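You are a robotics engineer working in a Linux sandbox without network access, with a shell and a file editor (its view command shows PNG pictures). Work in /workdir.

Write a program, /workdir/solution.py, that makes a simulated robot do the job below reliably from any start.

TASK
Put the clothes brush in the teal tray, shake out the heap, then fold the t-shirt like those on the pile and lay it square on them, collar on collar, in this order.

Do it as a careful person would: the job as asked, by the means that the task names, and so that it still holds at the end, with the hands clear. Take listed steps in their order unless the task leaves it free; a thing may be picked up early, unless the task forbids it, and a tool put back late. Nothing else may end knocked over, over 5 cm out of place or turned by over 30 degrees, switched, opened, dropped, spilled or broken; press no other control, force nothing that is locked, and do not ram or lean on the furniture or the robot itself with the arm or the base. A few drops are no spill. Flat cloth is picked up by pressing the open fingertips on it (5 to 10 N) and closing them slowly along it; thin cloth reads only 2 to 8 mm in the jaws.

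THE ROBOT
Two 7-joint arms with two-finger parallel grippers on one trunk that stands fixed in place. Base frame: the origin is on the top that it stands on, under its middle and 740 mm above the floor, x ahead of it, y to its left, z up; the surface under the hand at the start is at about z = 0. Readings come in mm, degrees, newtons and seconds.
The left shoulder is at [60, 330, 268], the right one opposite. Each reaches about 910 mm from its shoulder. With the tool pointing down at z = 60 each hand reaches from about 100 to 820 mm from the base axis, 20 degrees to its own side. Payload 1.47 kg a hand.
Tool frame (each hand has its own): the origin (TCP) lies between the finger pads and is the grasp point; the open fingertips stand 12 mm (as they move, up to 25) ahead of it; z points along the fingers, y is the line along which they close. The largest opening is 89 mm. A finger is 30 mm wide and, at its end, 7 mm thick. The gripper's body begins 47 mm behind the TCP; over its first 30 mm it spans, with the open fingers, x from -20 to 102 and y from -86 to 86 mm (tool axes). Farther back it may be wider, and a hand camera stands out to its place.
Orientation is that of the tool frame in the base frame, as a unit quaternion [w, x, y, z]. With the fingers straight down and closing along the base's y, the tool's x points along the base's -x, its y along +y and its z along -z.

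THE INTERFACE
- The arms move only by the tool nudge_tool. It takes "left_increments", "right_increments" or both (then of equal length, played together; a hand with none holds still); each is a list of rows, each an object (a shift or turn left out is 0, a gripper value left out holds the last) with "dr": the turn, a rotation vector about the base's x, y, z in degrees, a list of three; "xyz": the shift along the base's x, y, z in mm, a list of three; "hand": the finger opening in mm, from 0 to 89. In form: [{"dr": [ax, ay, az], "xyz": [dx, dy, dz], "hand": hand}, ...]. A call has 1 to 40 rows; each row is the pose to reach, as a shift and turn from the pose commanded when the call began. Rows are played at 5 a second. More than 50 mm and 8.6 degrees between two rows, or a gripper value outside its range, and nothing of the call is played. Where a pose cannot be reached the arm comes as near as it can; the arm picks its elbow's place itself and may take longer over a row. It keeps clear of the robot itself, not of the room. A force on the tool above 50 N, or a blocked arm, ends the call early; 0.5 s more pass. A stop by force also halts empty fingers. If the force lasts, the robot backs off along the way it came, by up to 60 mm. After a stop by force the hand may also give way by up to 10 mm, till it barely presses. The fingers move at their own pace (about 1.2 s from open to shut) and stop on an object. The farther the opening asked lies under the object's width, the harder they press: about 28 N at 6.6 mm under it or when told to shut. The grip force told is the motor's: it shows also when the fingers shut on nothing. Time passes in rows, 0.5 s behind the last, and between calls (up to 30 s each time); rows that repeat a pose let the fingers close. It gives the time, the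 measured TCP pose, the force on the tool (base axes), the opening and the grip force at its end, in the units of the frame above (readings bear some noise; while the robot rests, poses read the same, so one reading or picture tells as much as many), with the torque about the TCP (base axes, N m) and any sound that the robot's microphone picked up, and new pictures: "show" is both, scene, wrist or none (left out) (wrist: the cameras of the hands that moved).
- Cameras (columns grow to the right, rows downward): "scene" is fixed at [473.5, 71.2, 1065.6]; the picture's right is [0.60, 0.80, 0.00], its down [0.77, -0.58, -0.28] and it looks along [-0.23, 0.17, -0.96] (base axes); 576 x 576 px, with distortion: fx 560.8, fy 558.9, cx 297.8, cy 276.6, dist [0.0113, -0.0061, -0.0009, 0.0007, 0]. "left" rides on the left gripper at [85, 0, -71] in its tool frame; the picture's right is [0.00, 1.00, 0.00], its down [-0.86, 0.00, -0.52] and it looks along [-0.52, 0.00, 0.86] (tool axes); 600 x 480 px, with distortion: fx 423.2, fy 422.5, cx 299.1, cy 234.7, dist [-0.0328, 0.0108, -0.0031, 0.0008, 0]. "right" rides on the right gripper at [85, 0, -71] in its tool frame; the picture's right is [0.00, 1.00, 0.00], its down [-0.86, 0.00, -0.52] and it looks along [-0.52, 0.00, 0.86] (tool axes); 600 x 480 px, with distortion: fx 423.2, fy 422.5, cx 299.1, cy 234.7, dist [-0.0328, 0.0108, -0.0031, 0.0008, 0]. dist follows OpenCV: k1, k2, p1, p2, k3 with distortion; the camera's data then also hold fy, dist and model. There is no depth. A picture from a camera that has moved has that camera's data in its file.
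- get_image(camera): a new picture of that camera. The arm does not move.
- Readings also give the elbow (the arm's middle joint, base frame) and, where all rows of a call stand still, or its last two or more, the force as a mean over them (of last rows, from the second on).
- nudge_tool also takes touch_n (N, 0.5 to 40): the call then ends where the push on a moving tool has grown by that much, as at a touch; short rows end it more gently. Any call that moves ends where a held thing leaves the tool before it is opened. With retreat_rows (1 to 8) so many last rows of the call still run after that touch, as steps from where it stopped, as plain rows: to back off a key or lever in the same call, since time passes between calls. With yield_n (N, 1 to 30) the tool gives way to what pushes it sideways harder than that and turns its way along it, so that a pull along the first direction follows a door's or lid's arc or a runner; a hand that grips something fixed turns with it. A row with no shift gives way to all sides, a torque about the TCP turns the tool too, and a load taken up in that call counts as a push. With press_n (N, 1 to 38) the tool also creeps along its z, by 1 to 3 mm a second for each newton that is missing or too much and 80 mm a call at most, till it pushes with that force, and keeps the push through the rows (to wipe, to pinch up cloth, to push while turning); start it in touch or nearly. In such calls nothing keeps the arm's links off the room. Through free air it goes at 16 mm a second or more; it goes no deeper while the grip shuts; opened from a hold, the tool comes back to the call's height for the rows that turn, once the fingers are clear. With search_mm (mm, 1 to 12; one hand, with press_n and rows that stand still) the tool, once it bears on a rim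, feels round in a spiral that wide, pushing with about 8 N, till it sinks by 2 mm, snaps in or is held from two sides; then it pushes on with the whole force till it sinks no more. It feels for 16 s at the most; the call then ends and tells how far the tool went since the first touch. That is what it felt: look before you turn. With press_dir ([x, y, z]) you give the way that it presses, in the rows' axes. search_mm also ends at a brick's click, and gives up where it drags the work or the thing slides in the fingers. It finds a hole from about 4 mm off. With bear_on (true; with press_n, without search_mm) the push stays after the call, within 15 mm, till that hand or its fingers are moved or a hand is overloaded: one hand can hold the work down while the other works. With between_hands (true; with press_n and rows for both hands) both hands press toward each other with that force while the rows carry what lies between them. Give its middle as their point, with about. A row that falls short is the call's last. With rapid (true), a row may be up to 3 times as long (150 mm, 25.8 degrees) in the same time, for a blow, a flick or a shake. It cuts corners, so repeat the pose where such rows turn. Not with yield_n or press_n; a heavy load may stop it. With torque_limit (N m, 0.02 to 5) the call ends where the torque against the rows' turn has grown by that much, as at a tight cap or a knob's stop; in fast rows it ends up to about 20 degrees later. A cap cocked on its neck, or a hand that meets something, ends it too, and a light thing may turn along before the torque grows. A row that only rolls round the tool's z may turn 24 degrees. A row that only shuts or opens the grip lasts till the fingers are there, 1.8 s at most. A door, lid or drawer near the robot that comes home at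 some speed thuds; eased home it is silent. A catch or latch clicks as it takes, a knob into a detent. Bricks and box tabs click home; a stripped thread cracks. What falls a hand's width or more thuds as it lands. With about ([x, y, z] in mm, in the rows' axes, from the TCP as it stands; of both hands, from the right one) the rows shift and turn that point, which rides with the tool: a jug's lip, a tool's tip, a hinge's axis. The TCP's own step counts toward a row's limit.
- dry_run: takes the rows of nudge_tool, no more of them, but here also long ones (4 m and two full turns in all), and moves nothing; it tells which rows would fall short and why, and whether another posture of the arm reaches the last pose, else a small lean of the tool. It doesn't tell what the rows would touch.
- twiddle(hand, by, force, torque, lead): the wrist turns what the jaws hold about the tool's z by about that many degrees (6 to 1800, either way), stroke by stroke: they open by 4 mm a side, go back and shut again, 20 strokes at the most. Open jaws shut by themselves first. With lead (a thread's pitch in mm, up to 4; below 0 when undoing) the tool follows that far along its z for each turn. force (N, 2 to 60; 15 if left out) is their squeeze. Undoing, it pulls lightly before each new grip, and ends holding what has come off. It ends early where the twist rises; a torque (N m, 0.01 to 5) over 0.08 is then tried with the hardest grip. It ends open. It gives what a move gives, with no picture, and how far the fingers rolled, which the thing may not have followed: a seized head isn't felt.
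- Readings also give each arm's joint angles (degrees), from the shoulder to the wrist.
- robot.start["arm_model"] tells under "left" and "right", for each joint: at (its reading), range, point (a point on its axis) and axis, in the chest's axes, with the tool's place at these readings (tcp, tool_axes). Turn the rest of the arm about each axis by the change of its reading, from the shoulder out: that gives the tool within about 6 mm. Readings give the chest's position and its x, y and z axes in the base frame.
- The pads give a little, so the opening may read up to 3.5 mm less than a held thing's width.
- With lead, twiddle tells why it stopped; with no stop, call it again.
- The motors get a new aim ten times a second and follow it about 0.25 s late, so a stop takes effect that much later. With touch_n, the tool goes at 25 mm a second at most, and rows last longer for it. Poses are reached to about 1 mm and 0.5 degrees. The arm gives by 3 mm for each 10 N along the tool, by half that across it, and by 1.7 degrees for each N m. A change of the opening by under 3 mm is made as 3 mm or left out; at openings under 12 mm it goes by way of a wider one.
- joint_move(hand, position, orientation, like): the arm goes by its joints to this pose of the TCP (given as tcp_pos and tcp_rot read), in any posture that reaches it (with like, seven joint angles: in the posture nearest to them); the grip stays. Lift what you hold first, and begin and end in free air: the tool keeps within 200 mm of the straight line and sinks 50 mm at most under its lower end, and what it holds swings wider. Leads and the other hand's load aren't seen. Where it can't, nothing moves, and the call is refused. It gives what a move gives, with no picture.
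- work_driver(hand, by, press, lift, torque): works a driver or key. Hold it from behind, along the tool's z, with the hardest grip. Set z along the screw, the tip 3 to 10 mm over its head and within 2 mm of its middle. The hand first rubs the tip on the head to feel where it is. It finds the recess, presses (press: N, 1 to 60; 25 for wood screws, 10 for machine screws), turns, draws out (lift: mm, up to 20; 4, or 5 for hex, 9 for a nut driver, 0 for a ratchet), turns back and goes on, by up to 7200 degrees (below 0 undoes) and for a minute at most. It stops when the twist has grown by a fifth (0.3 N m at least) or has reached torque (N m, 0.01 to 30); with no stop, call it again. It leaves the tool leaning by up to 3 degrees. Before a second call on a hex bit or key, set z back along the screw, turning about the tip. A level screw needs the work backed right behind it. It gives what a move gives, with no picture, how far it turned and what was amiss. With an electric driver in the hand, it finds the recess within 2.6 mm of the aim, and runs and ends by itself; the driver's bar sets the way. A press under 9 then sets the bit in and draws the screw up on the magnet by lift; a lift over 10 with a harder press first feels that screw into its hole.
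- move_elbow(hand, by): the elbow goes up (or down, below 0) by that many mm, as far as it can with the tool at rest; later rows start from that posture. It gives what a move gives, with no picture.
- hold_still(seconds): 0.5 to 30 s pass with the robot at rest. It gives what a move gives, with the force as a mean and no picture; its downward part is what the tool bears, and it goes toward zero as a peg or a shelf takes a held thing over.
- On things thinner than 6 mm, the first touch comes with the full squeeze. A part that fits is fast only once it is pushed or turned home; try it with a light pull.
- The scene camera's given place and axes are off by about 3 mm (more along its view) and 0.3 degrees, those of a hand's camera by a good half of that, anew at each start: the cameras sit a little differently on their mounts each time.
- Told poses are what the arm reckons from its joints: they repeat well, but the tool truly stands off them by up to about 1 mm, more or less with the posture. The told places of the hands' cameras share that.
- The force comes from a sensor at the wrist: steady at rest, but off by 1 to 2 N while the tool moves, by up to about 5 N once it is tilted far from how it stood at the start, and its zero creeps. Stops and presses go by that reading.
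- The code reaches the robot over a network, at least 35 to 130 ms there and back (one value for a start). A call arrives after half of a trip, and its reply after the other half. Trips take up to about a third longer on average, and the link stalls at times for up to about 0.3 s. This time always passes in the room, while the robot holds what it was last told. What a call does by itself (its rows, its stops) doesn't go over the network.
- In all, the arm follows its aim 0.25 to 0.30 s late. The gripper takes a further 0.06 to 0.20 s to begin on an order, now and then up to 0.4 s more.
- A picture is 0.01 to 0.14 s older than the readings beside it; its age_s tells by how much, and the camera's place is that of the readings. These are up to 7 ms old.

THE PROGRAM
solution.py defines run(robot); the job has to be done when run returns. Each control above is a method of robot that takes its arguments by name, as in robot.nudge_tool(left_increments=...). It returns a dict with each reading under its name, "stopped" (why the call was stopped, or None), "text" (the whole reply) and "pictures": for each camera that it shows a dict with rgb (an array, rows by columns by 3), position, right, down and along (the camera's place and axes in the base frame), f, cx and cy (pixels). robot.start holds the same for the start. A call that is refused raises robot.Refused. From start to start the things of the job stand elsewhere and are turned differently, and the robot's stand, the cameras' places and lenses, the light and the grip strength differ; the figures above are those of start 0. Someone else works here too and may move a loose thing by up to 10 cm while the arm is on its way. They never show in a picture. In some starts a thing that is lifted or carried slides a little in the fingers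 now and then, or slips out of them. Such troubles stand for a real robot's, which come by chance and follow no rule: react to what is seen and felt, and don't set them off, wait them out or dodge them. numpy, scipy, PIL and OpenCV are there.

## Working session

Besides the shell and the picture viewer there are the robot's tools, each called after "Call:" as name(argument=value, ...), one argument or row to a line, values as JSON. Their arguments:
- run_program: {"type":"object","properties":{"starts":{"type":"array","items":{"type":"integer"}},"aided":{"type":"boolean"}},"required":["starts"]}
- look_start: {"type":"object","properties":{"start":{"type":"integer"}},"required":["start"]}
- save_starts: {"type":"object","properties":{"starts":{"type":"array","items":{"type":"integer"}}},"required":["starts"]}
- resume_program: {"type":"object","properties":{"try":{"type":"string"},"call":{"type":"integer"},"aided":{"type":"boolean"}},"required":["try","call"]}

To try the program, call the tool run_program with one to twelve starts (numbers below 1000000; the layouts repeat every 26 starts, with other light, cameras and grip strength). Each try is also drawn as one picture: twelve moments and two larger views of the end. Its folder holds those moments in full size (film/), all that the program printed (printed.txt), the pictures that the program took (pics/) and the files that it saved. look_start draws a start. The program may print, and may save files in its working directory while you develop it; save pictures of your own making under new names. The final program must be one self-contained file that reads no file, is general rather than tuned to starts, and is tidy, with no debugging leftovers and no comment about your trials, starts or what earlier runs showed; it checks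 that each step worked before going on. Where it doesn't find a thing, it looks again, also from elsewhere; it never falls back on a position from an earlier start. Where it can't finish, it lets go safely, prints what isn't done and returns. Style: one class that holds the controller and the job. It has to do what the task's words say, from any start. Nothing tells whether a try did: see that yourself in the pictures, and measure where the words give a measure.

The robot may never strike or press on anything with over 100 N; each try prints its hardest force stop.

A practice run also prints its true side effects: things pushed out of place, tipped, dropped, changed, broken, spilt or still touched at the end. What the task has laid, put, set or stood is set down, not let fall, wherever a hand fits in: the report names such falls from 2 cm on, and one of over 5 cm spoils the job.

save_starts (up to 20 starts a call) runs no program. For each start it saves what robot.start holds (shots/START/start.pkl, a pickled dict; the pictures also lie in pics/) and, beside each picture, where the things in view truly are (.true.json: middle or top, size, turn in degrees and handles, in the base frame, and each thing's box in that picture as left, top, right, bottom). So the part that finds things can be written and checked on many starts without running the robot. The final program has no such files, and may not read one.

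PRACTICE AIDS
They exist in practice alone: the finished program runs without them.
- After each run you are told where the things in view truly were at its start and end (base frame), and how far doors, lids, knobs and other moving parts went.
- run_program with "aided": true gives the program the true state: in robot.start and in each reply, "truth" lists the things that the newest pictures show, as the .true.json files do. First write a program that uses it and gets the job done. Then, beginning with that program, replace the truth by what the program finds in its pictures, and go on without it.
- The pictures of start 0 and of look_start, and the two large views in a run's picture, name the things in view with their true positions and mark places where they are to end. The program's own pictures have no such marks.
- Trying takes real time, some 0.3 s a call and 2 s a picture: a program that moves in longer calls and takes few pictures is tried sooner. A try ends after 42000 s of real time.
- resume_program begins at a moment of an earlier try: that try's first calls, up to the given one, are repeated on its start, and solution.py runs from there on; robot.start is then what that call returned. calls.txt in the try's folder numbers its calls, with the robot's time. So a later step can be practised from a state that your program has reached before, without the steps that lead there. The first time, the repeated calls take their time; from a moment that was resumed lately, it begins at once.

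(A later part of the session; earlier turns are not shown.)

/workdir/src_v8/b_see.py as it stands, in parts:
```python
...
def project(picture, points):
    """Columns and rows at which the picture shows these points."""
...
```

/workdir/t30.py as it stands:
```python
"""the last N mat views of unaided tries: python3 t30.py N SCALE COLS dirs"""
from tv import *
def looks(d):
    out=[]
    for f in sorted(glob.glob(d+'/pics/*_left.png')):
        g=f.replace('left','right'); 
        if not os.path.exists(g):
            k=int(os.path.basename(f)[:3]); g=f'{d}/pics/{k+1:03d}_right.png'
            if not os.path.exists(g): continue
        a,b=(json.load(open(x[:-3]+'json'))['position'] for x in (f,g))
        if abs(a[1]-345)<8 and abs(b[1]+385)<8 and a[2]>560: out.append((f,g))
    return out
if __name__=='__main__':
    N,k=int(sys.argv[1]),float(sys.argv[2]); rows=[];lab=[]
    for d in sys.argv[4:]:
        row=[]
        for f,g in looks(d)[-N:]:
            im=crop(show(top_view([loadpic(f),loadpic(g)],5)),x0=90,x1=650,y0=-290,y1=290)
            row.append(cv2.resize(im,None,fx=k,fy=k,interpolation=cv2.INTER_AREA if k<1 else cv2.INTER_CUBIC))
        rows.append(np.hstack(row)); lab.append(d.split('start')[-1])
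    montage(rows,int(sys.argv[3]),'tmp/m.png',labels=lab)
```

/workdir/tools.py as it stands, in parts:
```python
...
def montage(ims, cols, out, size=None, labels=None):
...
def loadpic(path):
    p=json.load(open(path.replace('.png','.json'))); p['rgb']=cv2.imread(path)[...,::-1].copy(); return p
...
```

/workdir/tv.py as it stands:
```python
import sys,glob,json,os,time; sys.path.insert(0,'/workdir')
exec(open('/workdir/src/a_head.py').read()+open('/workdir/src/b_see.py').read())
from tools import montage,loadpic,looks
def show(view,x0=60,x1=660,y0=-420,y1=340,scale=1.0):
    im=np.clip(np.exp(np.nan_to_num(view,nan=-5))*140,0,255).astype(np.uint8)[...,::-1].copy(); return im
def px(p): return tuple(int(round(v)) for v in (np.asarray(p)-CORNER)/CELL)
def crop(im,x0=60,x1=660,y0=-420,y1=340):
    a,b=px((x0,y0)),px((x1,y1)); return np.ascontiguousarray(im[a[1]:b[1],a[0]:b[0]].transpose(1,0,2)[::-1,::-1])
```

```bash
cd /workdir && sed -n 780,1100p solution.py
```

```text
        hand, point = "right" if corner[1] < 120 else "left", grip_point(mask, corner)
        self.move(each([OTHER[hand]], 110, at=ASIDE[OTHER[hand]]))
        self.pinch_corner(hand, point, corner - point)
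        self.hang_and_catch(hand)
        for holder in (OTHER[hand], hand, OTHER[hand]):
            self.hang_and_catch(holder)
            span = np.linalg.norm(self.aim["left"][:3] - self.aim["right"][:3])
            self.move(each(z=200), each(step=80, hold=1, at=pair(airing_place(90), 90, span), z=490))
            span = self.stretch(90, span)
            if span > 430:            # two far ends, not a fold
                break
        self.lay(span)

    def stretch(self, angle, span):
        """Draw the raised hands apart until the cloth between them is taut; return their span."""
        while True:
            self.check_hold()
            pull = (self.force("right") - self.force("left"))[:2] @ direction(angle) / 2
            if pull > 1.8 or span > 600:
                return span - min(6 + 3 * pull, 25)
            span += 30 if pull < 0.5 else 18
            self.move(each(at=pair(airing_place(angle), angle, span)))

    def lay(self, span, middle=-20, near=None):
        """Shake what both hands hold and draw it onto the table over the far edge."""
        beside = 330 - span / 2 - abs(middle)
        near = near or max(195, 60 + np.sqrt(max(215 ** 2 - beside ** 2, 0)))

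        def at(x, z, step, hold=0):
            return each(step=step, hold=hold, at=pair((x, middle), 90, span), z=z)

        self.move(at(470, 510, 140), at(350, 470, 140, 1), at(470, 510, 140, 1), at(350, 470, 140, 1),
                  at(600, 490, 70), at(680, 440, 60), at(680, 230, 70, 1), at(near + 170, 95, 55), at(near, 7, 40))
        self.release((-1, 0))

    def lay_sideways(self, span, angle, end):
        """Lay what both hands hold along the table, so that the held edge runs away from the robot."""
        way = -1 if angle > 90 else 1

        def at(y, z, step):
            return each(step=step, at=pair((385, way * y), angle, span), z=z)

        self.move(at(-250, 490, 60), at(end - 130, 150, 55), at(end, 7, 40))
        self.release((0, way))

    def lift_edge(self, mask, ends, angle):
        """Pinch an edge's ends (per hand), raise it, turn it to this angle and stretch it.

        Returns the hands' span, or None if the arms cannot do it; then nothing has moved.
        """
        points = {h: grip_point(mask, ends[h]) for h in HANDS}
        line = points["left"] - points["right"]
        inward = left_of(line) * np.sign(left_of(line) @ (GRID[mask].mean(0) - points["left"]))
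        lines = {h: level_line(h, points[h], inward) for h in HANDS}
        held = {h: points[h] + 14 * lines[h] for h in HANDS}
        middle, line = (held["left"] + held["right"]) / 2, held["left"] - held["right"]
        turn, span = wrap(angle - heading(line)), np.linalg.norm(line)
        yaws = choose_yaws(held, lines, turn, pair((250, -20), angle, span))
        raising = [each(step=80, at=pair(middle + k * (airing_place(angle) - middle), angle - (1 - k) * turn, span),
                        z=130 + 360 * k, yaw={h: yaws[h] + k * turn for h in HANDS}) for k in np.linspace(0, 1, 5)]
        if span < 160 or not self.can_reach(*self.approach(held, lines, yaws), *raising):
            return None
        self.pinch(held, lines, yaws)
        self.move(*raising, each(hold=1))
        self.untwist(100)
        return self.stretch(angle, span)

    def regrasp(self, mask, frame, face_up, name, ends):
        """Lift the shirt by this edge and lay it down again; return how, or None if out of reach.

        It comes to lie face down by its hem only with its left side in the left hand. If the hands
        cannot take it so, it is laid sideways, from where they can take it either way round.
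        """
        ways = assignments(ends)
        for way in ways:
            if name == "side" or (in_frame(frame, way["left"])[1] > 0) != face_up:
                if span := self.lift_edge(mask, way, 90):
                    self.lay(span, *{"hem": (0, 175), "shoulders": (0, 160), "side": ()}[name])
                    return name
        for way in ways:
            angle = 180 if way["left"][0] < way["right"][0] else 0
            if name != "side" and (span := self.lift_edge(mask, way, angle)):
                self.lay_sideways(span, angle, 175 if name == "hem" else 215)
                return "sideways" if name == "hem" else name
        return None

    def unroll_cuffs(self, frame, hands):
        """Pass the fingers just over the sleeve on each hand's side, to push its turned-back cuff out."""
        starts = {h: from_frame(frame, 362, SIDE[h] * 105) for h in hands}
        ends = {h: from_frame(frame, 336, SIDE[h] * 255) for h in hands}
        yaws = choose_yaws(starts, {h: left_of(frame[1]) for h in hands})
        self.move(each(hands, 100, at=starts, z=108, yaw=yaws, opening=16), each(hands, 40, z=28), each(hands, 12, z=8))
        self.move(each(hands, 20, at=ends), touch=5)
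        self.move(each(hands, 40, z=90))

    def spread_out(self):
        """Shake out the heap and regrasp the shirt until it lies open; return its mask and frame."""
        done, regrasps, cuff_tries = [None], 0, 0
        for count in range(self.ROUNDS):
            view, mask = self.look()
            frame = match_shirt(view, mask)
            face_up, late = shows_front(view, mask, frame), self.reading["t"] > self.LAST_CALL
            edges = sorted(clear_edges(mask, frame),
                           key=lambda edge: edge[0] + 25 * (edge[1] == done[-1] and edge[0] > 5))
            cuffs = {}
            if self.shaken and not face_up and lies_open(view, mask, frame, max(1, 0.6 + count / 10)):
                cuffs, regrasps, cuff_tries = turned_cuffs(view, mask, frame), 0, cuff_tries + 1
                if not cuffs or cuff_tries > 3 or count > self.ROUNDS - 5 or late:
                    return mask, frame
            if self.reading["t"] > self.LAST_CALL + 150:
                break
            if cuffs or done[-2:] == ["hem", "hem"]:    # a lay by the shoulders draws out pleats, and turns cuffs up
                edges.sort(key=lambda edge: edge[1] != "shoulders")
            try:
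                if cuffs and all(cuffs.values()) and done[-1] != "cuffs":
                    self.unroll_cuffs(frame, list(cuffs))
                    done.append("cuffs")
                    continue
                ways = (self.regrasp(mask, frame, face_up, name, ends)
                        for doubt, name, ends in edges if self.shaken and doubt < 80 and regrasps < 6)
                done.append(next(filter(None, ways), None))
                regrasps += 1
                if not done[-1]:
                    self.shake_out(mask)
                    self.shaken, regrasps = True, 0
            except RuntimeError:
                self.let_go()
        raise RuntimeError("the t-shirt does not lie open")

    # ------------------------------------------------------------ folding

    def turn_over(self, held, inward, ways, landings, rise, **pinch):
        """Pinch these points, carry each its way inward in an arc, and stroke it flat there."""
        lines = {h: inward for h in held}
        self.pinch(held, lines, choose_yaws(held, lines), **pinch)
        self.move(*[each(held, 45, at={h: held[h] + inward * ways[h] / 2 * (1 - np.cos(angle)) for h in held},
                         z={h: landings[h] + 0.38 * ways[h] * np.sin(angle) for h in held})
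                    for angle in np.radians((35, 70, 105, 140, 165, 180))])
        self.release(inward, held, 38, rise)

    def fold_in(self, mask, frame, side, tips, landings):
        """Fold the cloth at these points of its edge (per hand) in to the pile's width."""
        inward = -side * left_of(frame[1])
        held = {h: grip_point(mask, tip) + 14 * inward for h, tip in tips.items()}
        for hand in held:
            while np.linalg.norm(held[hand] - SHOULDER[OTHER[hand]][:2]) < 203:   # clear of the other arm's foot
                held[hand] = held[hand] + 3 * frame[1]
        ways = {h: max(2 * side * in_frame(frame, held[h])[1] - self.pile["width"] - 7 - landings[h] / 4, 20)
                for h in held}
        self.turn_over(held, inward, ways, landings, 2)

    def fold_sides(self, mask, frame):
        """Fold both sides in, sleeves and all; return the mask of the strip."""
        for hand, landing in zip(HANDS, (13, 18)):
            side, other = SIDE[hand], OTHER[hand]
            tips = {hand: outermost(mask, frame, side, 300, 440),
                    other: from_frame(frame, *HEM_CORNER * (1, side) + (-8, side * 8))}
            self.fold_in(mask, frame, side, tips, {hand: landing, other: 12})
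            _, mask = self.look()
        for hand in HANDS * 2:
            tip = outermost(mask, frame, SIDE[hand], 0, 500)
            if abs(in_frame(frame, tip)[1]) > self.pile["width"] / 2 + 23:
                self.fold_in(mask, frame, SIDE[hand], {hand: tip}, {hand: 14})
                _, mask = self.look()
        self.check_sides(mask, frame)
        return mask

    def check_sides(self, mask, frame):
        """The upper half, which will show, must have the pile's width, with the collar in the middle."""
        sides = profile(in_frame(frame, GRID[mask]), 0, range(280, 430, 20)) * (-1, 1)
        error = abs(sides - self.pile["width"] / 2 - 2).max()
        if not error < 20 + self.leeway:
            raise RuntimeError("the t-shirt's sides are not folded straight")

    def fold_in_half(self, mask, frame):
        """Lay the hem on the shoulders."""
        cloth = in_frame(frame, GRID[mask])
        right, left = np.nanmedian(profile(cloth, 0, (20, 30, 40)), 0)
        middle, half = (left + right) / 2, max((left - right) / 2 - 31, 74)
        stations = {h: middle + SIDE[h] * half for h in HANDS}
        hem = np.nanmedian(profile(cloth, 1, range(-70, 71, 14))[:, 0])
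        edges = {h: profile(cloth, 1, [stations[h]], 12)[0, 0] for h in HANDS}
        if not all(abs(edge) < 50 for edge in edges.values()):
            raise RuntimeError("the hem is not where it was laid")
        grips = {h: max(edges[h], hem) + 26 for h in HANDS}
        self.turn_over({h: from_frame(frame, grips[h], stations[h]) for h in HANDS}, frame[1],
                       {h: COLLAR + 10 + (edges[h] + hem) / 2 - 2 * grips[h] for h in HANDS},
                       {h: 19 for h in HANDS}, 4, top=6, opening=44)

    # ------------------------------------------------------------ stacking

    def plan_grips(self, frame):
        """Check the folded shirt; return the places by its fold where the hands are to hold it."""
        _, mask = self.look()
        self.check_sides(mask, frame)
        cloth = in_frame(frame, GRID[mask])
        right, left = np.median(profile(cloth, 0, range(280, 430, 15)), 0)
        middle, half = (left + right) / 2, max((left - right) / 2 - 26, 76)
        stations = middle + np.array([half, -half])
        folds = profile(cloth, 1, stations, 10)[:, 0]
        if not (abs(folds - 258).max() < 22 + self.leeway and abs(folds[0] - folds[1]) < 24 + self.leeway):
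            raise RuntimeError("the t-shirt is not folded in half squarely")
        return {h: np.array([fold + 32, station]) for h, fold, station in zip(HANDS, folds, stations)}

    def scoop(self, held, up, yaws, opening=46):
        """Rest one fingertip of each hand on the folded shirt and bring the other up to it from below."""
        def leg(gap, step, rise=0, **more):
            slope = min(np.degrees(np.arcsin(9.5 / (gap + 7))), 14)
            run, fall = direction(slope)
            z = max(8, (gap + 7) * fall - 1.5) - gap / 2 * fall - (gap - 18) ** 2 / 440
            return each(step=step, at={h: held[h] - up * gap / 2 * run for h in HANDS}, z=z + rise, yaw=yaws,
                        lean=slope * up * (1 - rise / 120), **more)

        self.move(leg(opening, 100, 120, opening=opening), leg(opening, 40, 30), leg(opening, 15, 3), leg(opening, 15))
        self.move(*[leg(gap, 15, opening=gap) for gap in range(opening - 6, 11, -6)], leg(7, 15, opening=0, hold=2))
        self.check_hold()

    def stack(self, frame):
        """Lift the folded shirt by its fold and lay it face up on the pile, collar end first."""
        grips = self.plan_grips(frame)
        self.find_pile()
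        up, axis = frame[1], self.pile["axis"]
        depths = {h: COLLAR - grips[h][0] for h in HANDS}
        centre = np.mean([*grips.values()], 0)
        start = self.pile["middle"] - axis * (COLLAR - centre[0] + 9) / 2

        def over_mat(level, height):
            return each(step=40, at={h: from_frame(frame, COLLAR - level * depths[h], grips[h][1]) for h in HANDS},
                        z={h: 12 + height * depths[h] for h in HANDS}, lean=11 * level * up)

        def over_pile(level, height, step, ahead=0, above=0, **more):
            places = {h: from_frame((start, axis), level * depths[h] + ahead, grips[h][1] - centre[1]) for h in HANDS}
            leans = {h: np.linalg.norm(lean_to_reach(h, np.r_[places[h], PILE_TOP + above])) for h in HANDS}
            return each(step=step, at=places, yaw={h: yaws[h] + turn for h in HANDS},
                        z={h: PILE_TOP + height * depths[h] + above + level * leans[h] / 4 for h in HANDS}, **more)

        held, turn = {h: from_frame(frame, *grips[h]) for h in HANDS}, wrap(heading(axis) - heading(up))
        yaws = choose_yaws(held, {h: up for h in HANDS}, turn, pair(start, heading(left_of(axis)), 160))
        self.scoop(held, up, yaws)
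        self.move(over_mat(0.94, 0.2), over_mat(0.6, 0.68), over_mat(0.15, 0.95), over_mat(0.05, 1.3))
        self.check_hold()
        self.stacked = True
        self.move(over_pile(0, 1, 40, -22, 40, hold=3))
        self.check_hold()
        self.move(over_pile(0, 1, 20, -22, -12), over_pile(0.5, 0.58, 30), over_pile(0.7, 0.38, 30),
                  over_pile(1, 0, 15, -22, 36))
        self.move(over_pile(1, 0, 7, -2, 36, opening=40), over_pile(1, 0, 12, 24, 28), over_pile(1, 0, 35, 24, 80))

    def nudge_stack(self, shift):
        """Press on the top shirt with both hands and draw it by this shift, given in the pile's frame."""
        frame = self.pile["frame"]
        places = {h: from_frame(frame, -55 if shift[0] < -6 else 75, SIDE[h] * 72) for h in HANDS}
        yaws = choose_yaws(places, {h: frame[1] for h in HANDS})
        self.move(each(step=100, at=places, z=190, yaw=yaws, opening=30), each(step=40, z=PILE_TOP + 45),
                  each(step=12, z=PILE_TOP + 20))
        heights = self.feel_down(HANDS, 4, PILE_TOP + 3)
        ends = {h: from_frame((places[h], frame[1]), *shift + 4 * unit(shift)) for h in HANDS}
        self.move(each(z=heights), each(step=9, at=ends), each(step=35, z=PILE_TOP + 80))

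    def square_up(self):
        """Bring the shirt's print over the pile's, and check that it lies smooth and square."""
        frame = self.pile["frame"]
        for nudges_left in (2, 1, 0):
            self.watch({"right": (370, -100)}, 350)
            view = top_view(self.watch({"left": (frame[0][0], 545)}, 450), PILE_TOP + 16)
            mask = blobs(morph(cloth_mask(view), cv2.MORPH_OPEN, 8))[0]
            shift = in_frame((print_middle(view, mask), frame[1]), self.pile["print"]) - (10, 0)
            if not (nudges_left and 7 < np.linalg.norm(shift) < 60):
                break
            self.nudge_stack(shift)
        cloth = in_frame(frame, GRID[mask])
        spill = (abs(cloth) - (self.pile["length"] / 2, self.pile["width"] / 2)).max()
        rims = [abs(profile(cloth, axis, range(-90, 91, 10))) for axis in (0, 1)]
        sticking_out = np.max([rim.max(0) - np.median(rim, 0) for rim in rims])
        if not (spill < 29 + self.leeway and sticking_out < 15 + self.leeway and abs(shift).max() < 15 + self.leeway
                and creased(view, mask, frame, -5, 100, 85) < 1.5):
            raise RuntimeError("the t-shirt does not lie neat and square on the pile")

    def take_back(self):
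        """Bring the shirt back from the pile to the mat, unless a part of it lies there."""
        try:
            self.look()
        except RuntimeError:
            self.stand_aside(["right"])
            self.pinch_corner("left", from_frame(self.pile["frame"], -40, -30), self.pile["axis"], PILE_TOP + 16)
            self.let_go()

    def fold_and_stack(self):
        for attempt in range(self.ATTEMPTS):
            try:
                if self.stacked:
                    self.take_back()
                mask, frame = self.spread_out()
                self.stacked = False
                self.leeway = 3 * attempt + 100 * (attempt == self.ATTEMPTS - 1 or self.reading["t"] > self.LAST_CALL)
                self.fold_in_half(self.fold_sides(mask, frame), frame)
                self.stack(frame)
                self.leeway = 3 * attempt
                return self.square_up()
            except RuntimeError:
                if attempt == self.ATTEMPTS - 1 or self.reading["t"] > self.LAST_CALL:
                    raise
                self.let_go()

    def run(self):
        steps = [("put the brush in the tray", self.put_brush_away),
                 ("shake out the t-shirt, fold it and lay it on the pile", self.fold_and_stack)]
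        for number, (_, step) in enumerate(steps):
            try:
                step()
            except (RuntimeError, ValueError, self.robot.Refused) as trouble:
                self.let_go()
                print(f"Not done: {'; '.join(name for name, _ in steps[number:])} ({trouble})")
                return


def run(robot):
    ShirtFolder(robot).run()
```

```bash
cd /workdir && ls runs | tail -30 && ls runs/019_start107 && cat t29.py && cat t31.py && cat t32.py && cat t17.py
```

```text
017_start93
017_start95
017_start96
017_start97
017_start98
017_start99
018_start101
018_start88
018_start89
018_start90
018_start91
018_start92
018_start93
018_start95
018_start96
018_start97
018_start98
018_start99
019_start104
019_start106
019_start107
019_start108
019_start109
019_start111
019_start113
019_start116
019_start117
019_start120
019_start122
019_start128
calls.txt
film
film.png
pics
printed.txt
solution.py
"""final look of an unaided try in the true pile's frame: python3 t29.py COLS SCALE dirs"""
from tv import *
def truth_pile(n):
    for m in range(n%26,130,26):
        f=glob.glob(f'runs/*_start{m}/truth.txt')
    T=sum([json.load(open(f'shots/{n%26}/pics/000_{c}.true.json'))['things'] for c in ('scene','left','right')],[])
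    P=[t for t in T if t['name']=='folded orange t-shirt']
    return max(P,key=lambda t:t['centre'][2]) if P else None
def local(view,fr,k):
    a,b=np.meshgrid(np.arange(160,-160,-1/k),np.arange(150,-150,-1/k),indexing='ij'); P=from_frame(fr,a,b)
    im=np.dstack([sample(np.nan_to_num(view[...,c],nan=-5),P) for c in range(3)]); return np.clip(np.exp(im)*170,0,255).astype(np.uint8)[...,::-1].copy()
ims=[];lab=[];k=float(sys.argv[2])
for d in sys.argv[3:]:
    n=int(d.split('start')[-1]); fs=sorted(glob.glob(d+'/pics/*_left.png')); p=loadpic(fs[-1]); t=truth_pile(n)
    if t: fr=(np.array(t['centre'][:2]),direction(t['yaw']-90))
    else: fr=see_pile([loadpic(fs[1])])['frame']
    v=top_view([p],68); m=blobs(morph(cloth_mask(v),cv2.MORPH_OPEN,8))[0]; c=in_frame(fr,GRID[m])
    ends=profile(c,1,range(-90,91,6),3); sides=profile(c,0,range(-90,101,6),3)
    e=np.median(ends,0); s=np.median(sides,0)
    out=[e[0]-c[:,0].min(),c[:,0].max()-e[1],s[0]-c[:,1].min(),c[:,1].max()-s[1]]
    pm=blobs(print_mask(v)&m)[0]; q=in_frame(fr,GRID[pm]); u=np.linalg.svd(q-q.mean(0),full_matrices=False)[2][0]
    print(n,'true' if t else 'seen','size %.0fx%.0f'%(e[1]-e[0],s[1]-s[0]),'edges',np.round([e[0]+122,e[1]-122,s[0]+107.5,s[1]-107.5]),'out',np.round(out),'print',q.mean(0).round(),'turn',round(wrap(heading(u),180)),'crease %.1f'%creased(v,m,fr,-5,100,85))
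    im=local(v,fr,k)
    for sg in (1,-1): im[int(k*(160+sg*122)),::6]=255; im[::6,int(k*(150+sg*107))]=255
    ims.append(im); lab.append(str(n))
montage(ims,int(sys.argv[1]),'tmp/m.png',labels=lab)
"""packet (last mat view), from each camera"""
from t30 import *
ims=[];lab=[]
for d in sys.argv[1:]:
    f,g=looks(d)[-1]; row=[]
    for x in (f,g):
        p=loadpic(x); a,b=np.meshgrid(np.arange(670,360,-1/1.0),np.arange(160,-160,-1/1.0),indexing='ij')
        u,v=project(p,np.dstack([a,b,a*0+20])); im=cv2.remap(p['rgb'],u.astype(np.float32),v.astype(np.float32),cv2.INTER_CUBIC)[...,::-1]
        row.append(np.clip(im*(150/np.percentile(im[...,2],80)*1.25),0,255).astype(np.uint8))
    ims.append(np.hstack(row)); lab.append(d.split('start')[-1])
montage(ims,3,'tmp/m.png',labels=lab)
from t30 import *
def look(fg):
    view=top_view([loadpic(x) for x in fg],5); return view,blobs(cloth_mask(view)&(GRID[...,1]<300))[0]
for d in sys.argv[1:]:
    L=looks(d); view,mask=look(L[-4]); frame=match_shirt(view,mask)
    _,m=look(L[-2]); cloth=in_frame(frame,GRID[m])
    right,left=np.nanmedian(profile(cloth,0,(20,30,40)),0); middle,half=(left+right)/2,max((left-right)/2-31,74)
    st={h:middle+SIDE[h]*half for h in HANDS}; hem=np.nanmedian(profile(cloth,1,range(-70,71,14))[:,0])
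    ed={h:profile(cloth,1,[st[h]],12)[0,0] for h in HANDS}
    up=np.median(profile(cloth,0,range(280,430,15)),0)
    _,m=look(L[-1]); c=in_frame(frame,GRID[m]); r2,l2=np.median(profile(c,0,range(280,430,15)),0); mid=(r2+l2)/2; hf=max((l2-r2)/2-26,76)
    pr=profile(c,1,mid+np.array([hf,0,-hf]),10)
    print(d[-3:],'org',frame[0].round(),'ang %.0f'%heading(frame[1]),'hem w',round(right),round(left),'top w',up.round(),'hem %.0f'%hem,'edges',[round(ed[h]) for h in HANDS],'| packet w',round(r2),round(l2),'folds',pr[:,0].round(),'ends',pr[:,1].round(),len(L))
"""slanted last look of the right camera at the stack"""
from tv import *
ims=[];lab=[]
for d in sys.argv[2:]:
    fs=[f for f in sorted(glob.glob(d+'/pics/*_right.png')) if abs(json.load(open(f[:-3]+'json'))['position'][2]-445)<8 and abs(json.load(open(f[:-3]+'json'))['position'][1]+185)<8]
    if not fs: continue
    p=loadpic(fs[-1]); pile=see_pile([loadpic(d+'/pics/'+sorted(f for f in os.listdir(d+'/pics') if f.endswith('left.png'))[1])])
    u,v=project(p,np.r_[pile['middle'],50]); u,v=int(u),int(v)
    im=p['rgb'][max(v-65,0):v+65,max(u-100,0):u+100][::-1,::-1,::-1]
    ims.append(cv2.resize(np.clip(im*1.3,0,255).astype(np.uint8),None,fx=2.6,fy=2.6,interpolation=cv2.INTER_CUBIC)); lab.append(d[5:].replace('start',''))
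montage(ims,int(sys.argv[1]),'tmp/m.png',labels=lab)
```

```bash
cd /workdir && python3 t29.py 4 1.2 runs/019_start* && python3 t32.py runs/019_start* && cp tmp/m.png tmp/m29.png && python3 t17.py 4 runs/019_start* && cp tmp/m.png tmp/m17.png; nproc; uptime
```

```text
104 true size 231x208 edges [16.  3.  5. -2.] out [9. 2. 3. 3.] print [67. -1.] turn -3 crease 0.0
106 true size 224x219 edges [18. -2. -0.  4.] out [7. 1. 4. 4.] print [61. -4.] turn 0 crease 0.0
107 true size 226x215 edges [18.  0.  2.  2.] out [9. 6. 6. 6.] print [67. -5.] turn -2 crease 0.0
108 true size 230x215 edges [14. -1. -0. -1.] out [10.  3.  5.  2.] print [57. -5.] turn 1 crease 0.0
109 true size 224x214 edges [16. -4. -2. -2.] out [8. 2. 6. 4.] print [59. -6.] turn -7 crease 0.0
111 true size 231x203 edges [16.  3.  8. -3.] out [6. 3. 4. 3.] print [67. -3.] turn 4 crease 0.0
113 true size 227x216 edges [17.  0.  2.  3.] out [6. 2. 5. 3.] print [63. -4.] turn 3 crease 0.0
116 true size 227x208 edges [16. -1.  6. -2.] out [6. 2. 9. 8.] print [60.  4.] turn -2 crease 0.0
117 true size 227x206 edges [17.  0.  6. -2.] out [8. 3. 2. 3.] print [62. -0.] turn 1 crease 0.0
120 true size 228x202 edges [17.  1. 12. -1.] out [8. 8. 8. 3.] print [64. -1.] turn 0 crease 0.0
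122 true size 231x224 edges [14.  1.  4. 13.] out [11.  2.  2.  9.] print [60.  3.] turn 3 crease 0.0
128 true size 230x211 edges [12. -2.  8.  4.] out [9. 2. 3. 2.] print [58.  4.] turn 5 crease 0.0
104 org [142.  -2.] ang -1 hem w -101 111 top w [-96. 103.] hem -4 edges [-4, -13] | packet w -98 103 folds [254. 251. 249.] ends [498. 484. 497.] 11
106 org [156.  -2.] ang -0 hem w -118 106 top w [-112.  105.] hem -3 edges [-9, -8] | packet w -114 103 folds [257. 251. 258.] ends [483. 476. 494.] 13
107 org [149.  -3.] ang 1 hem w -114 114 top w [-106.  102.] hem -2 edges [-6, -5] | packet w -112 100 folds [258. 260. 273.] ends [492. 483. 503.] 11
108 org [145.  -1.] ang -1 hem w -105 99 top w [-101.  104.] hem -3 edges [-10, -6] | packet w -102 106 folds [252. 247. 254.] ends [496. 483. 504.] 8
109 org [144.  -4.] ang -0 hem w -112 98 top w [-104.  100.] hem -0 edges [-2, -6] | packet w -107 102 folds [252. 250. 260.] ends [500. 484. 502.] 9
111 org [147.  -1.] ang 1 hem w -99 103 top w [-101.   98.] hem -5 edges [-8, -10] | packet w -102 100 folds [252. 249. 252.] ends [494. 483. 498.] 10
113 org [144.   2.] ang 0 hem w -118 106 top w [-110.  103.] hem -6 edges [-9, -10] | packet w -114 102 folds [252. 250. 258.] ends [493. 480. 506.] 12
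116 org [149.  -3.] ang 1 hem w -110 104 top w [-106.  100.] hem -4 edges [-7, -7] | packet w -108 100 folds [255. 253. 256.] ends [501. 486. 499.] 11
117 org [145.   3.] ang -0 hem w -100 102 top w [-100.   97.] hem -6 edges [-11, -8] | packet w -102 98 folds [249. 249. 254.] ends [495. 477. 496.] 13
120 org [149.   3.] ang 0 hem w -105 105 top w [-101.  100.] hem -5 edges [-9, -7] | packet w -104 100 folds [251. 247. 255.] ends [491. 477. 503.] 13
122 org [141.   5.] ang 0 hem w -111 113 top w [-104.  108.] hem -4 edges [-7, -10] | packet w -107 108 folds [251. 246. 252.] ends [487. 481. 496.] 11
128 org [136.   7.] ang -0 hem w -101 111 top w [-104.  106.] hem -2 edges [-10, -6] | packet w -106 106 folds [250. 244. 252.] ends [492. 470. 494.] 9
2
 12:55:57 up  5:04,  0 users,  load average: 0.36, 0.18, 0.06
```

View /workdir/tmp/m29.png

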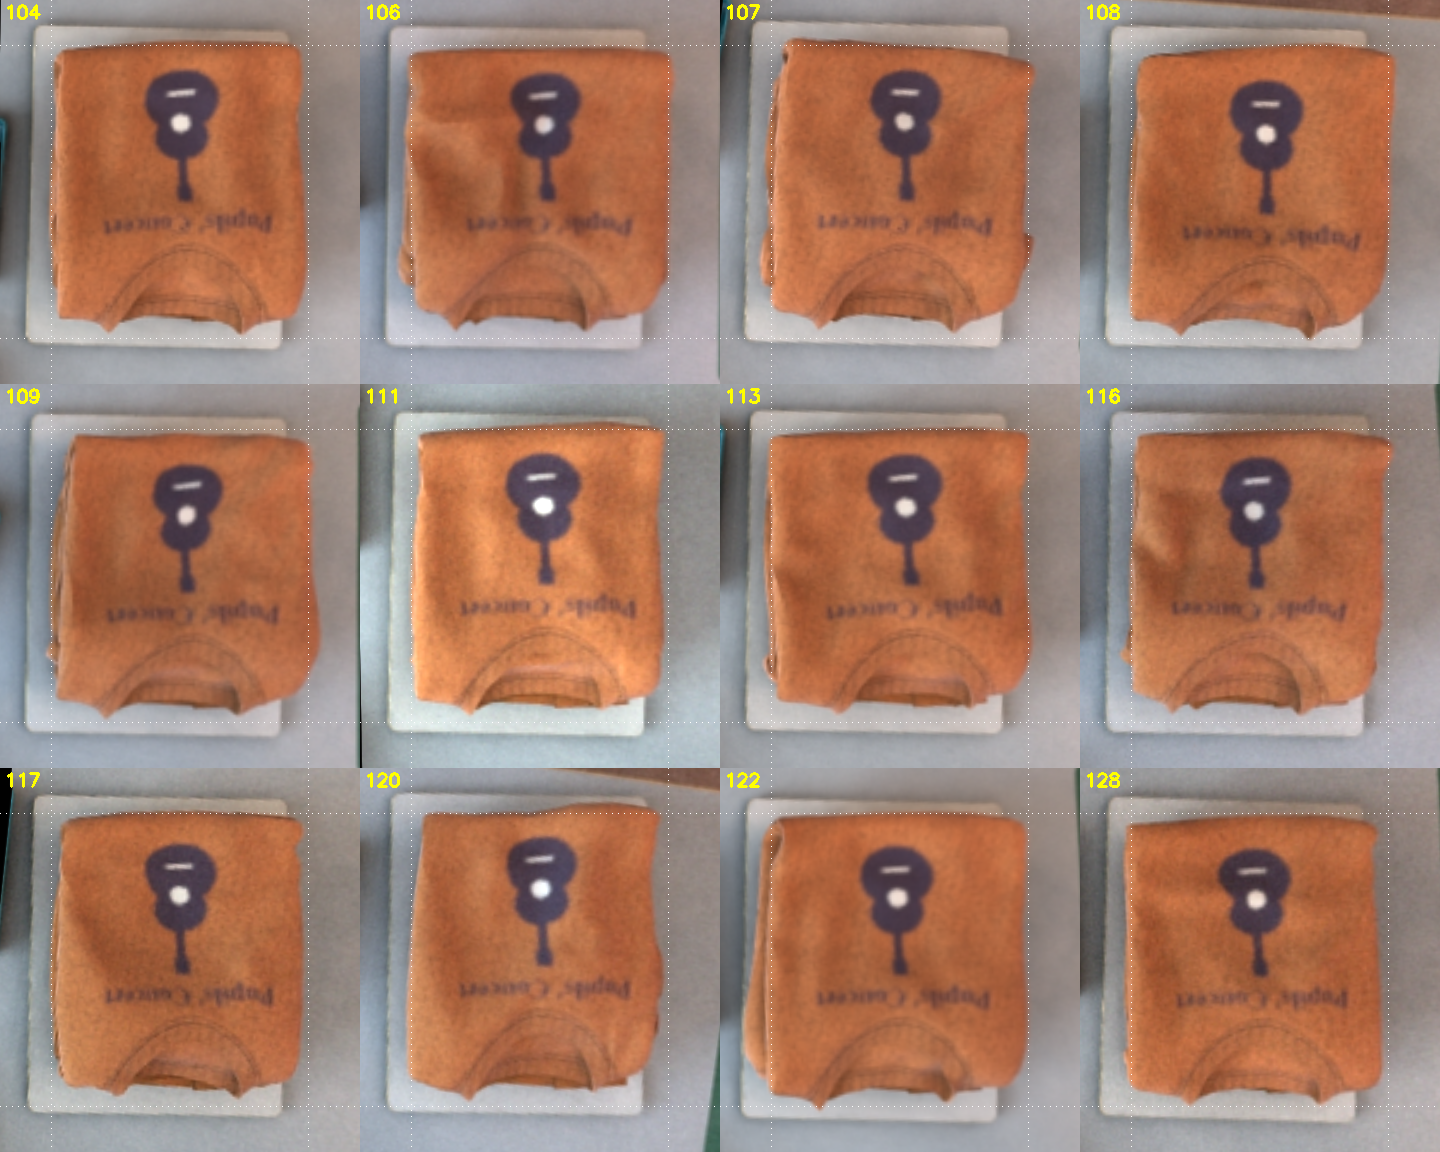

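View /workdir/tmp/m17.png

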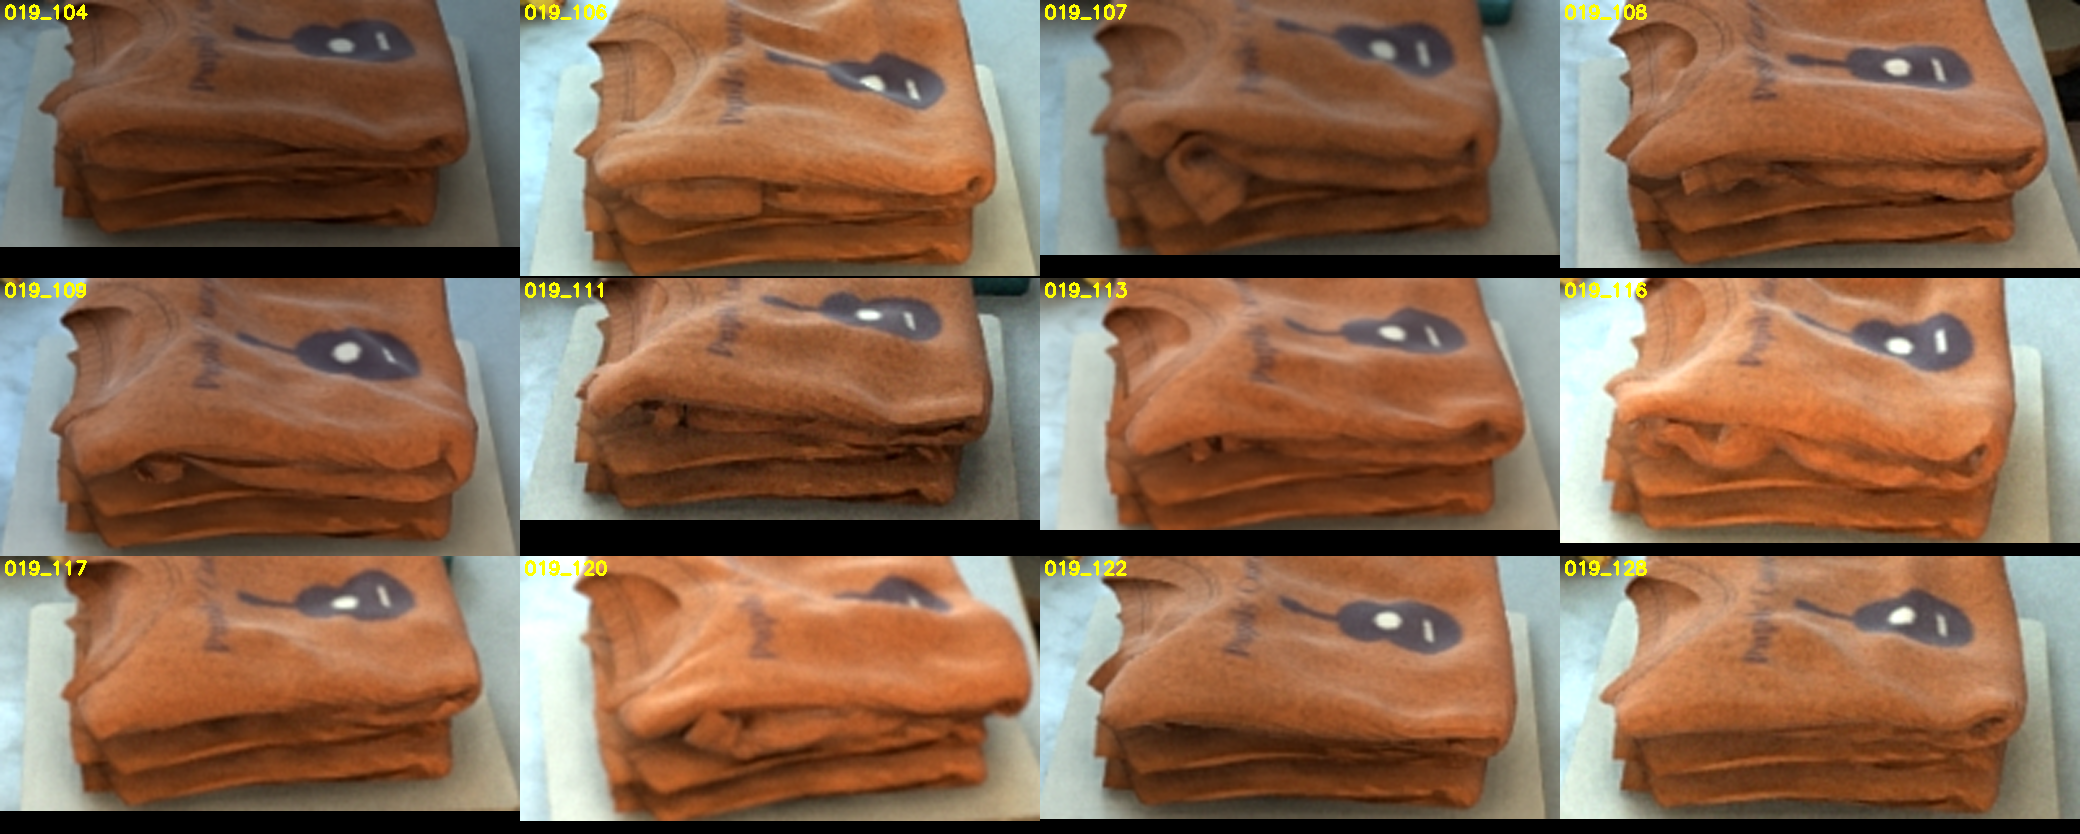

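```bash
cd /workdir && python3 t31.py runs/019_start* && cat t30.py && cat tv.py | head -60 && cat runs/019_start107/calls.txt | tail -40 | cut -c1-200
```

```text
"""the last N mat views of unaided tries: python3 t30.py N SCALE COLS dirs"""
from tv import *
def looks(d):
    out=[]
    for f in sorted(glob.glob(d+'/pics/*_left.png')):
        g=f.replace('left','right'); 
        if not os.path.exists(g):
            k=int(os.path.basename(f)[:3]); g=f'{d}/pics/{k+1:03d}_right.png'
            if not os.path.exists(g): continue
        a,b=(json.load(open(x[:-3]+'json'))['position'] for x in (f,g))
        if abs(a[1]-345)<8 and abs(b[1]+385)<8 and a[2]>560: out.append((f,g))
    return out
if __name__=='__main__':
    N,k=int(sys.argv[1]),float(sys.argv[2]); rows=[];lab=[]
    for d in sys.argv[4:]:
        row=[]
        for f,g in looks(d)[-N:]:
            im=crop(show(top_view([loadpic(f),loadpic(g)],5)),x0=90,x1=650,y0=-290,y1=290)
            row.append(cv2.resize(im,None,fx=k,fy=k,interpolation=cv2.INTER_AREA if k<1 else cv2.INTER_CUBIC))
        rows.append(np.hstack(row)); lab.append(d.split('start')[-1])
    montage(rows,int(sys.argv[3]),'tmp/m.png',labels=lab)
import sys,glob,json,os,time; sys.path.insert(0,'/workdir')
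exec(open('/workdir/src/a_head.py').read()+open('/workdir/src/b_see.py').read())
from tools import montage,loadpic,looks
def show(view,x0=60,x1=660,y0=-420,y1=340,scale=1.0):
    im=np.clip(np.exp(np.nan_to_num(view,nan=-5))*140,0,255).astype(np.uint8)[...,::-1].copy(); return im
def px(p): return tuple(int(round(v)) for v in (np.asarray(p)-CORNER)/CELL)
def crop(im,x0=60,x1=660,y0=-420,y1=340):
    a,b=px((x0,y0)),px((x1,y1)); return np.ascontiguousarray(im[a[1]:b[1],a[0]:b[0]].transpose(1,0,2)[::-1,::-1])
94 215.5 s nudge_tool
95 218.6 s nudge_tool
96 219.4 s nudge_tool
97 222.4 s nudge_tool
98 225.1 s nudge_tool
99 227.7 s nudge_tool
100 230.5 s nudge_tool
101 233.3 s nudge_tool
102 236.1 s nudge_tool
103 241.0 s nudge_tool
104 247.8 s nudge_tool
105 249.0 s nudge_tool
106 251.4 s nudge_tool
107 255.9 s nudge_tool
108 257.7 s nudge_tool
109 260.6 s nudge_tool
110 262.6 s nudge_tool
111 265.0 s nudge_tool
112 268.6 s nudge_tool
113 270.4 s nudge_tool
114 273.3 s nudge_tool
115 275.4 s nudge_tool
116 277.9 s nudge_tool
117 281.6 s nudge_tool
118 283.5 s nudge_tool
119 286.5 s nudge_tool
120 289.3 s nudge_tool
121 291.4 s nudge_tool
122 293.6 s nudge_tool
123 295.7 s nudge_tool
124 298.9 s nudge_tool
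125 301.1 s nudge_tool
126 303.9 s nudge_tool
127 307.1 s nudge_tool
128 310.3 s nudge_tool
129 312.5 s nudge_tool
130 314.6 s nudge_tool
131 316.8 s nudge_tool
132 319.1 s nudge_tool
133 321.1 s nudge_tool
```

View /workdir/tmp/m.png

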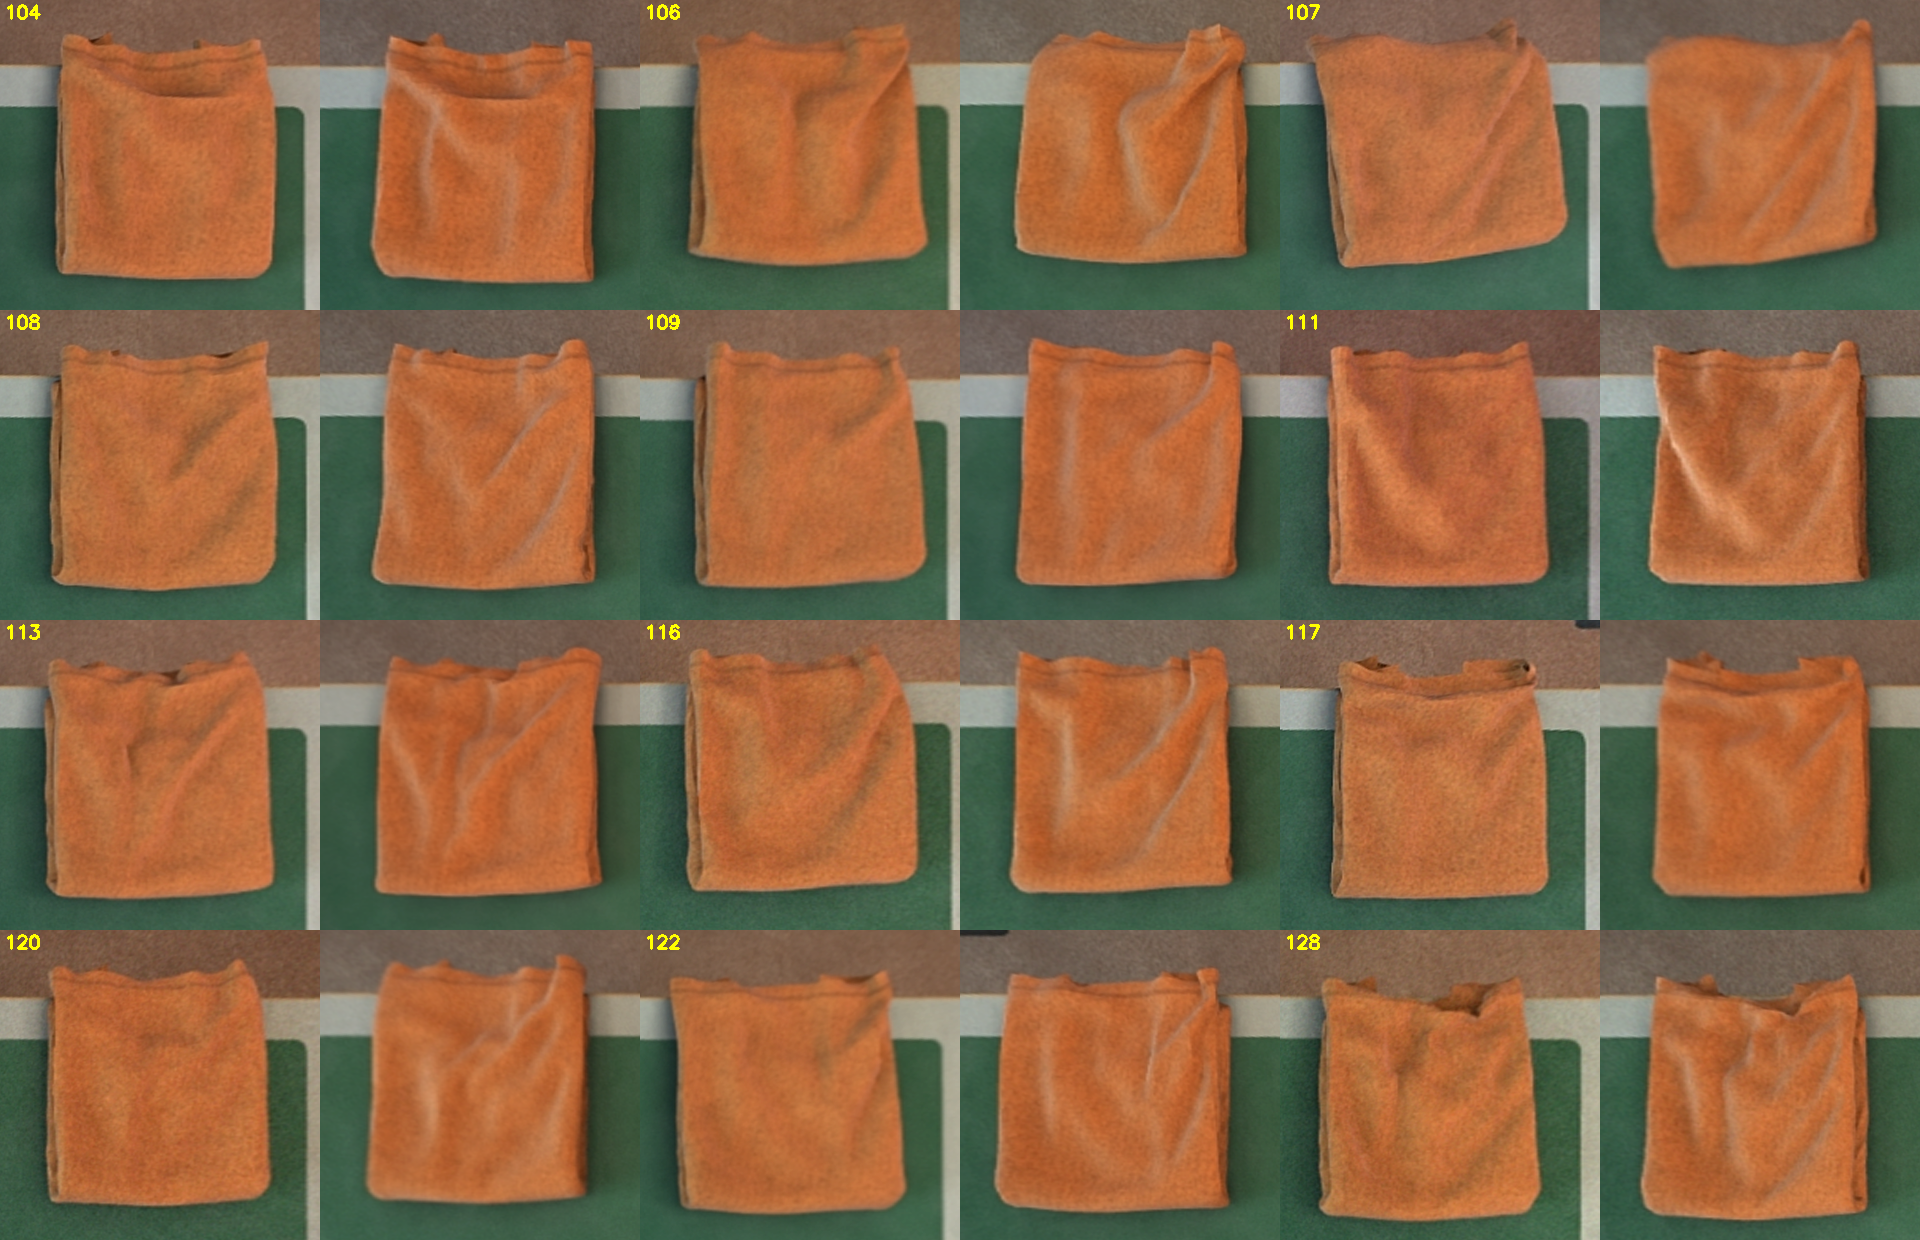

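```bash
cd /workdir && cat > t33.py <<'EOF'
"""strip (look before the half fold), from each camera"""
from t30 import *
ims=[];lab=[]
K=int(sys.argv[1])
for d in sys.argv[2:]:
    f,g=looks(d)[K]; row=[]
    for x in (f,g):
        p=loadpic(x); a,b=np.meshgrid(np.arange(660,110,-1/1.0),np.arange(150,-150,-1/1.0),indexing='ij')
        u,v=project(p,np.dstack([a,b,a*0+12])); im=cv2.remap(p['rgb'],u.astype(np.float32),v.astype(np.float32),cv2.INTER_CUBIC)[...,::-1]
        row.append(np.clip(im*(150/np.percentile(im[...,2],80)*1.25),0,255).astype(np.uint8))
    ims.append(np.hstack(row)); lab.append(d.split('start')[-1])
montage(ims,3,'tmp/m.png',labels=lab)
EOF
python3 t33.py -2 runs/019_start{104,106,107,113,116,120}
```

```text
(no output)
```

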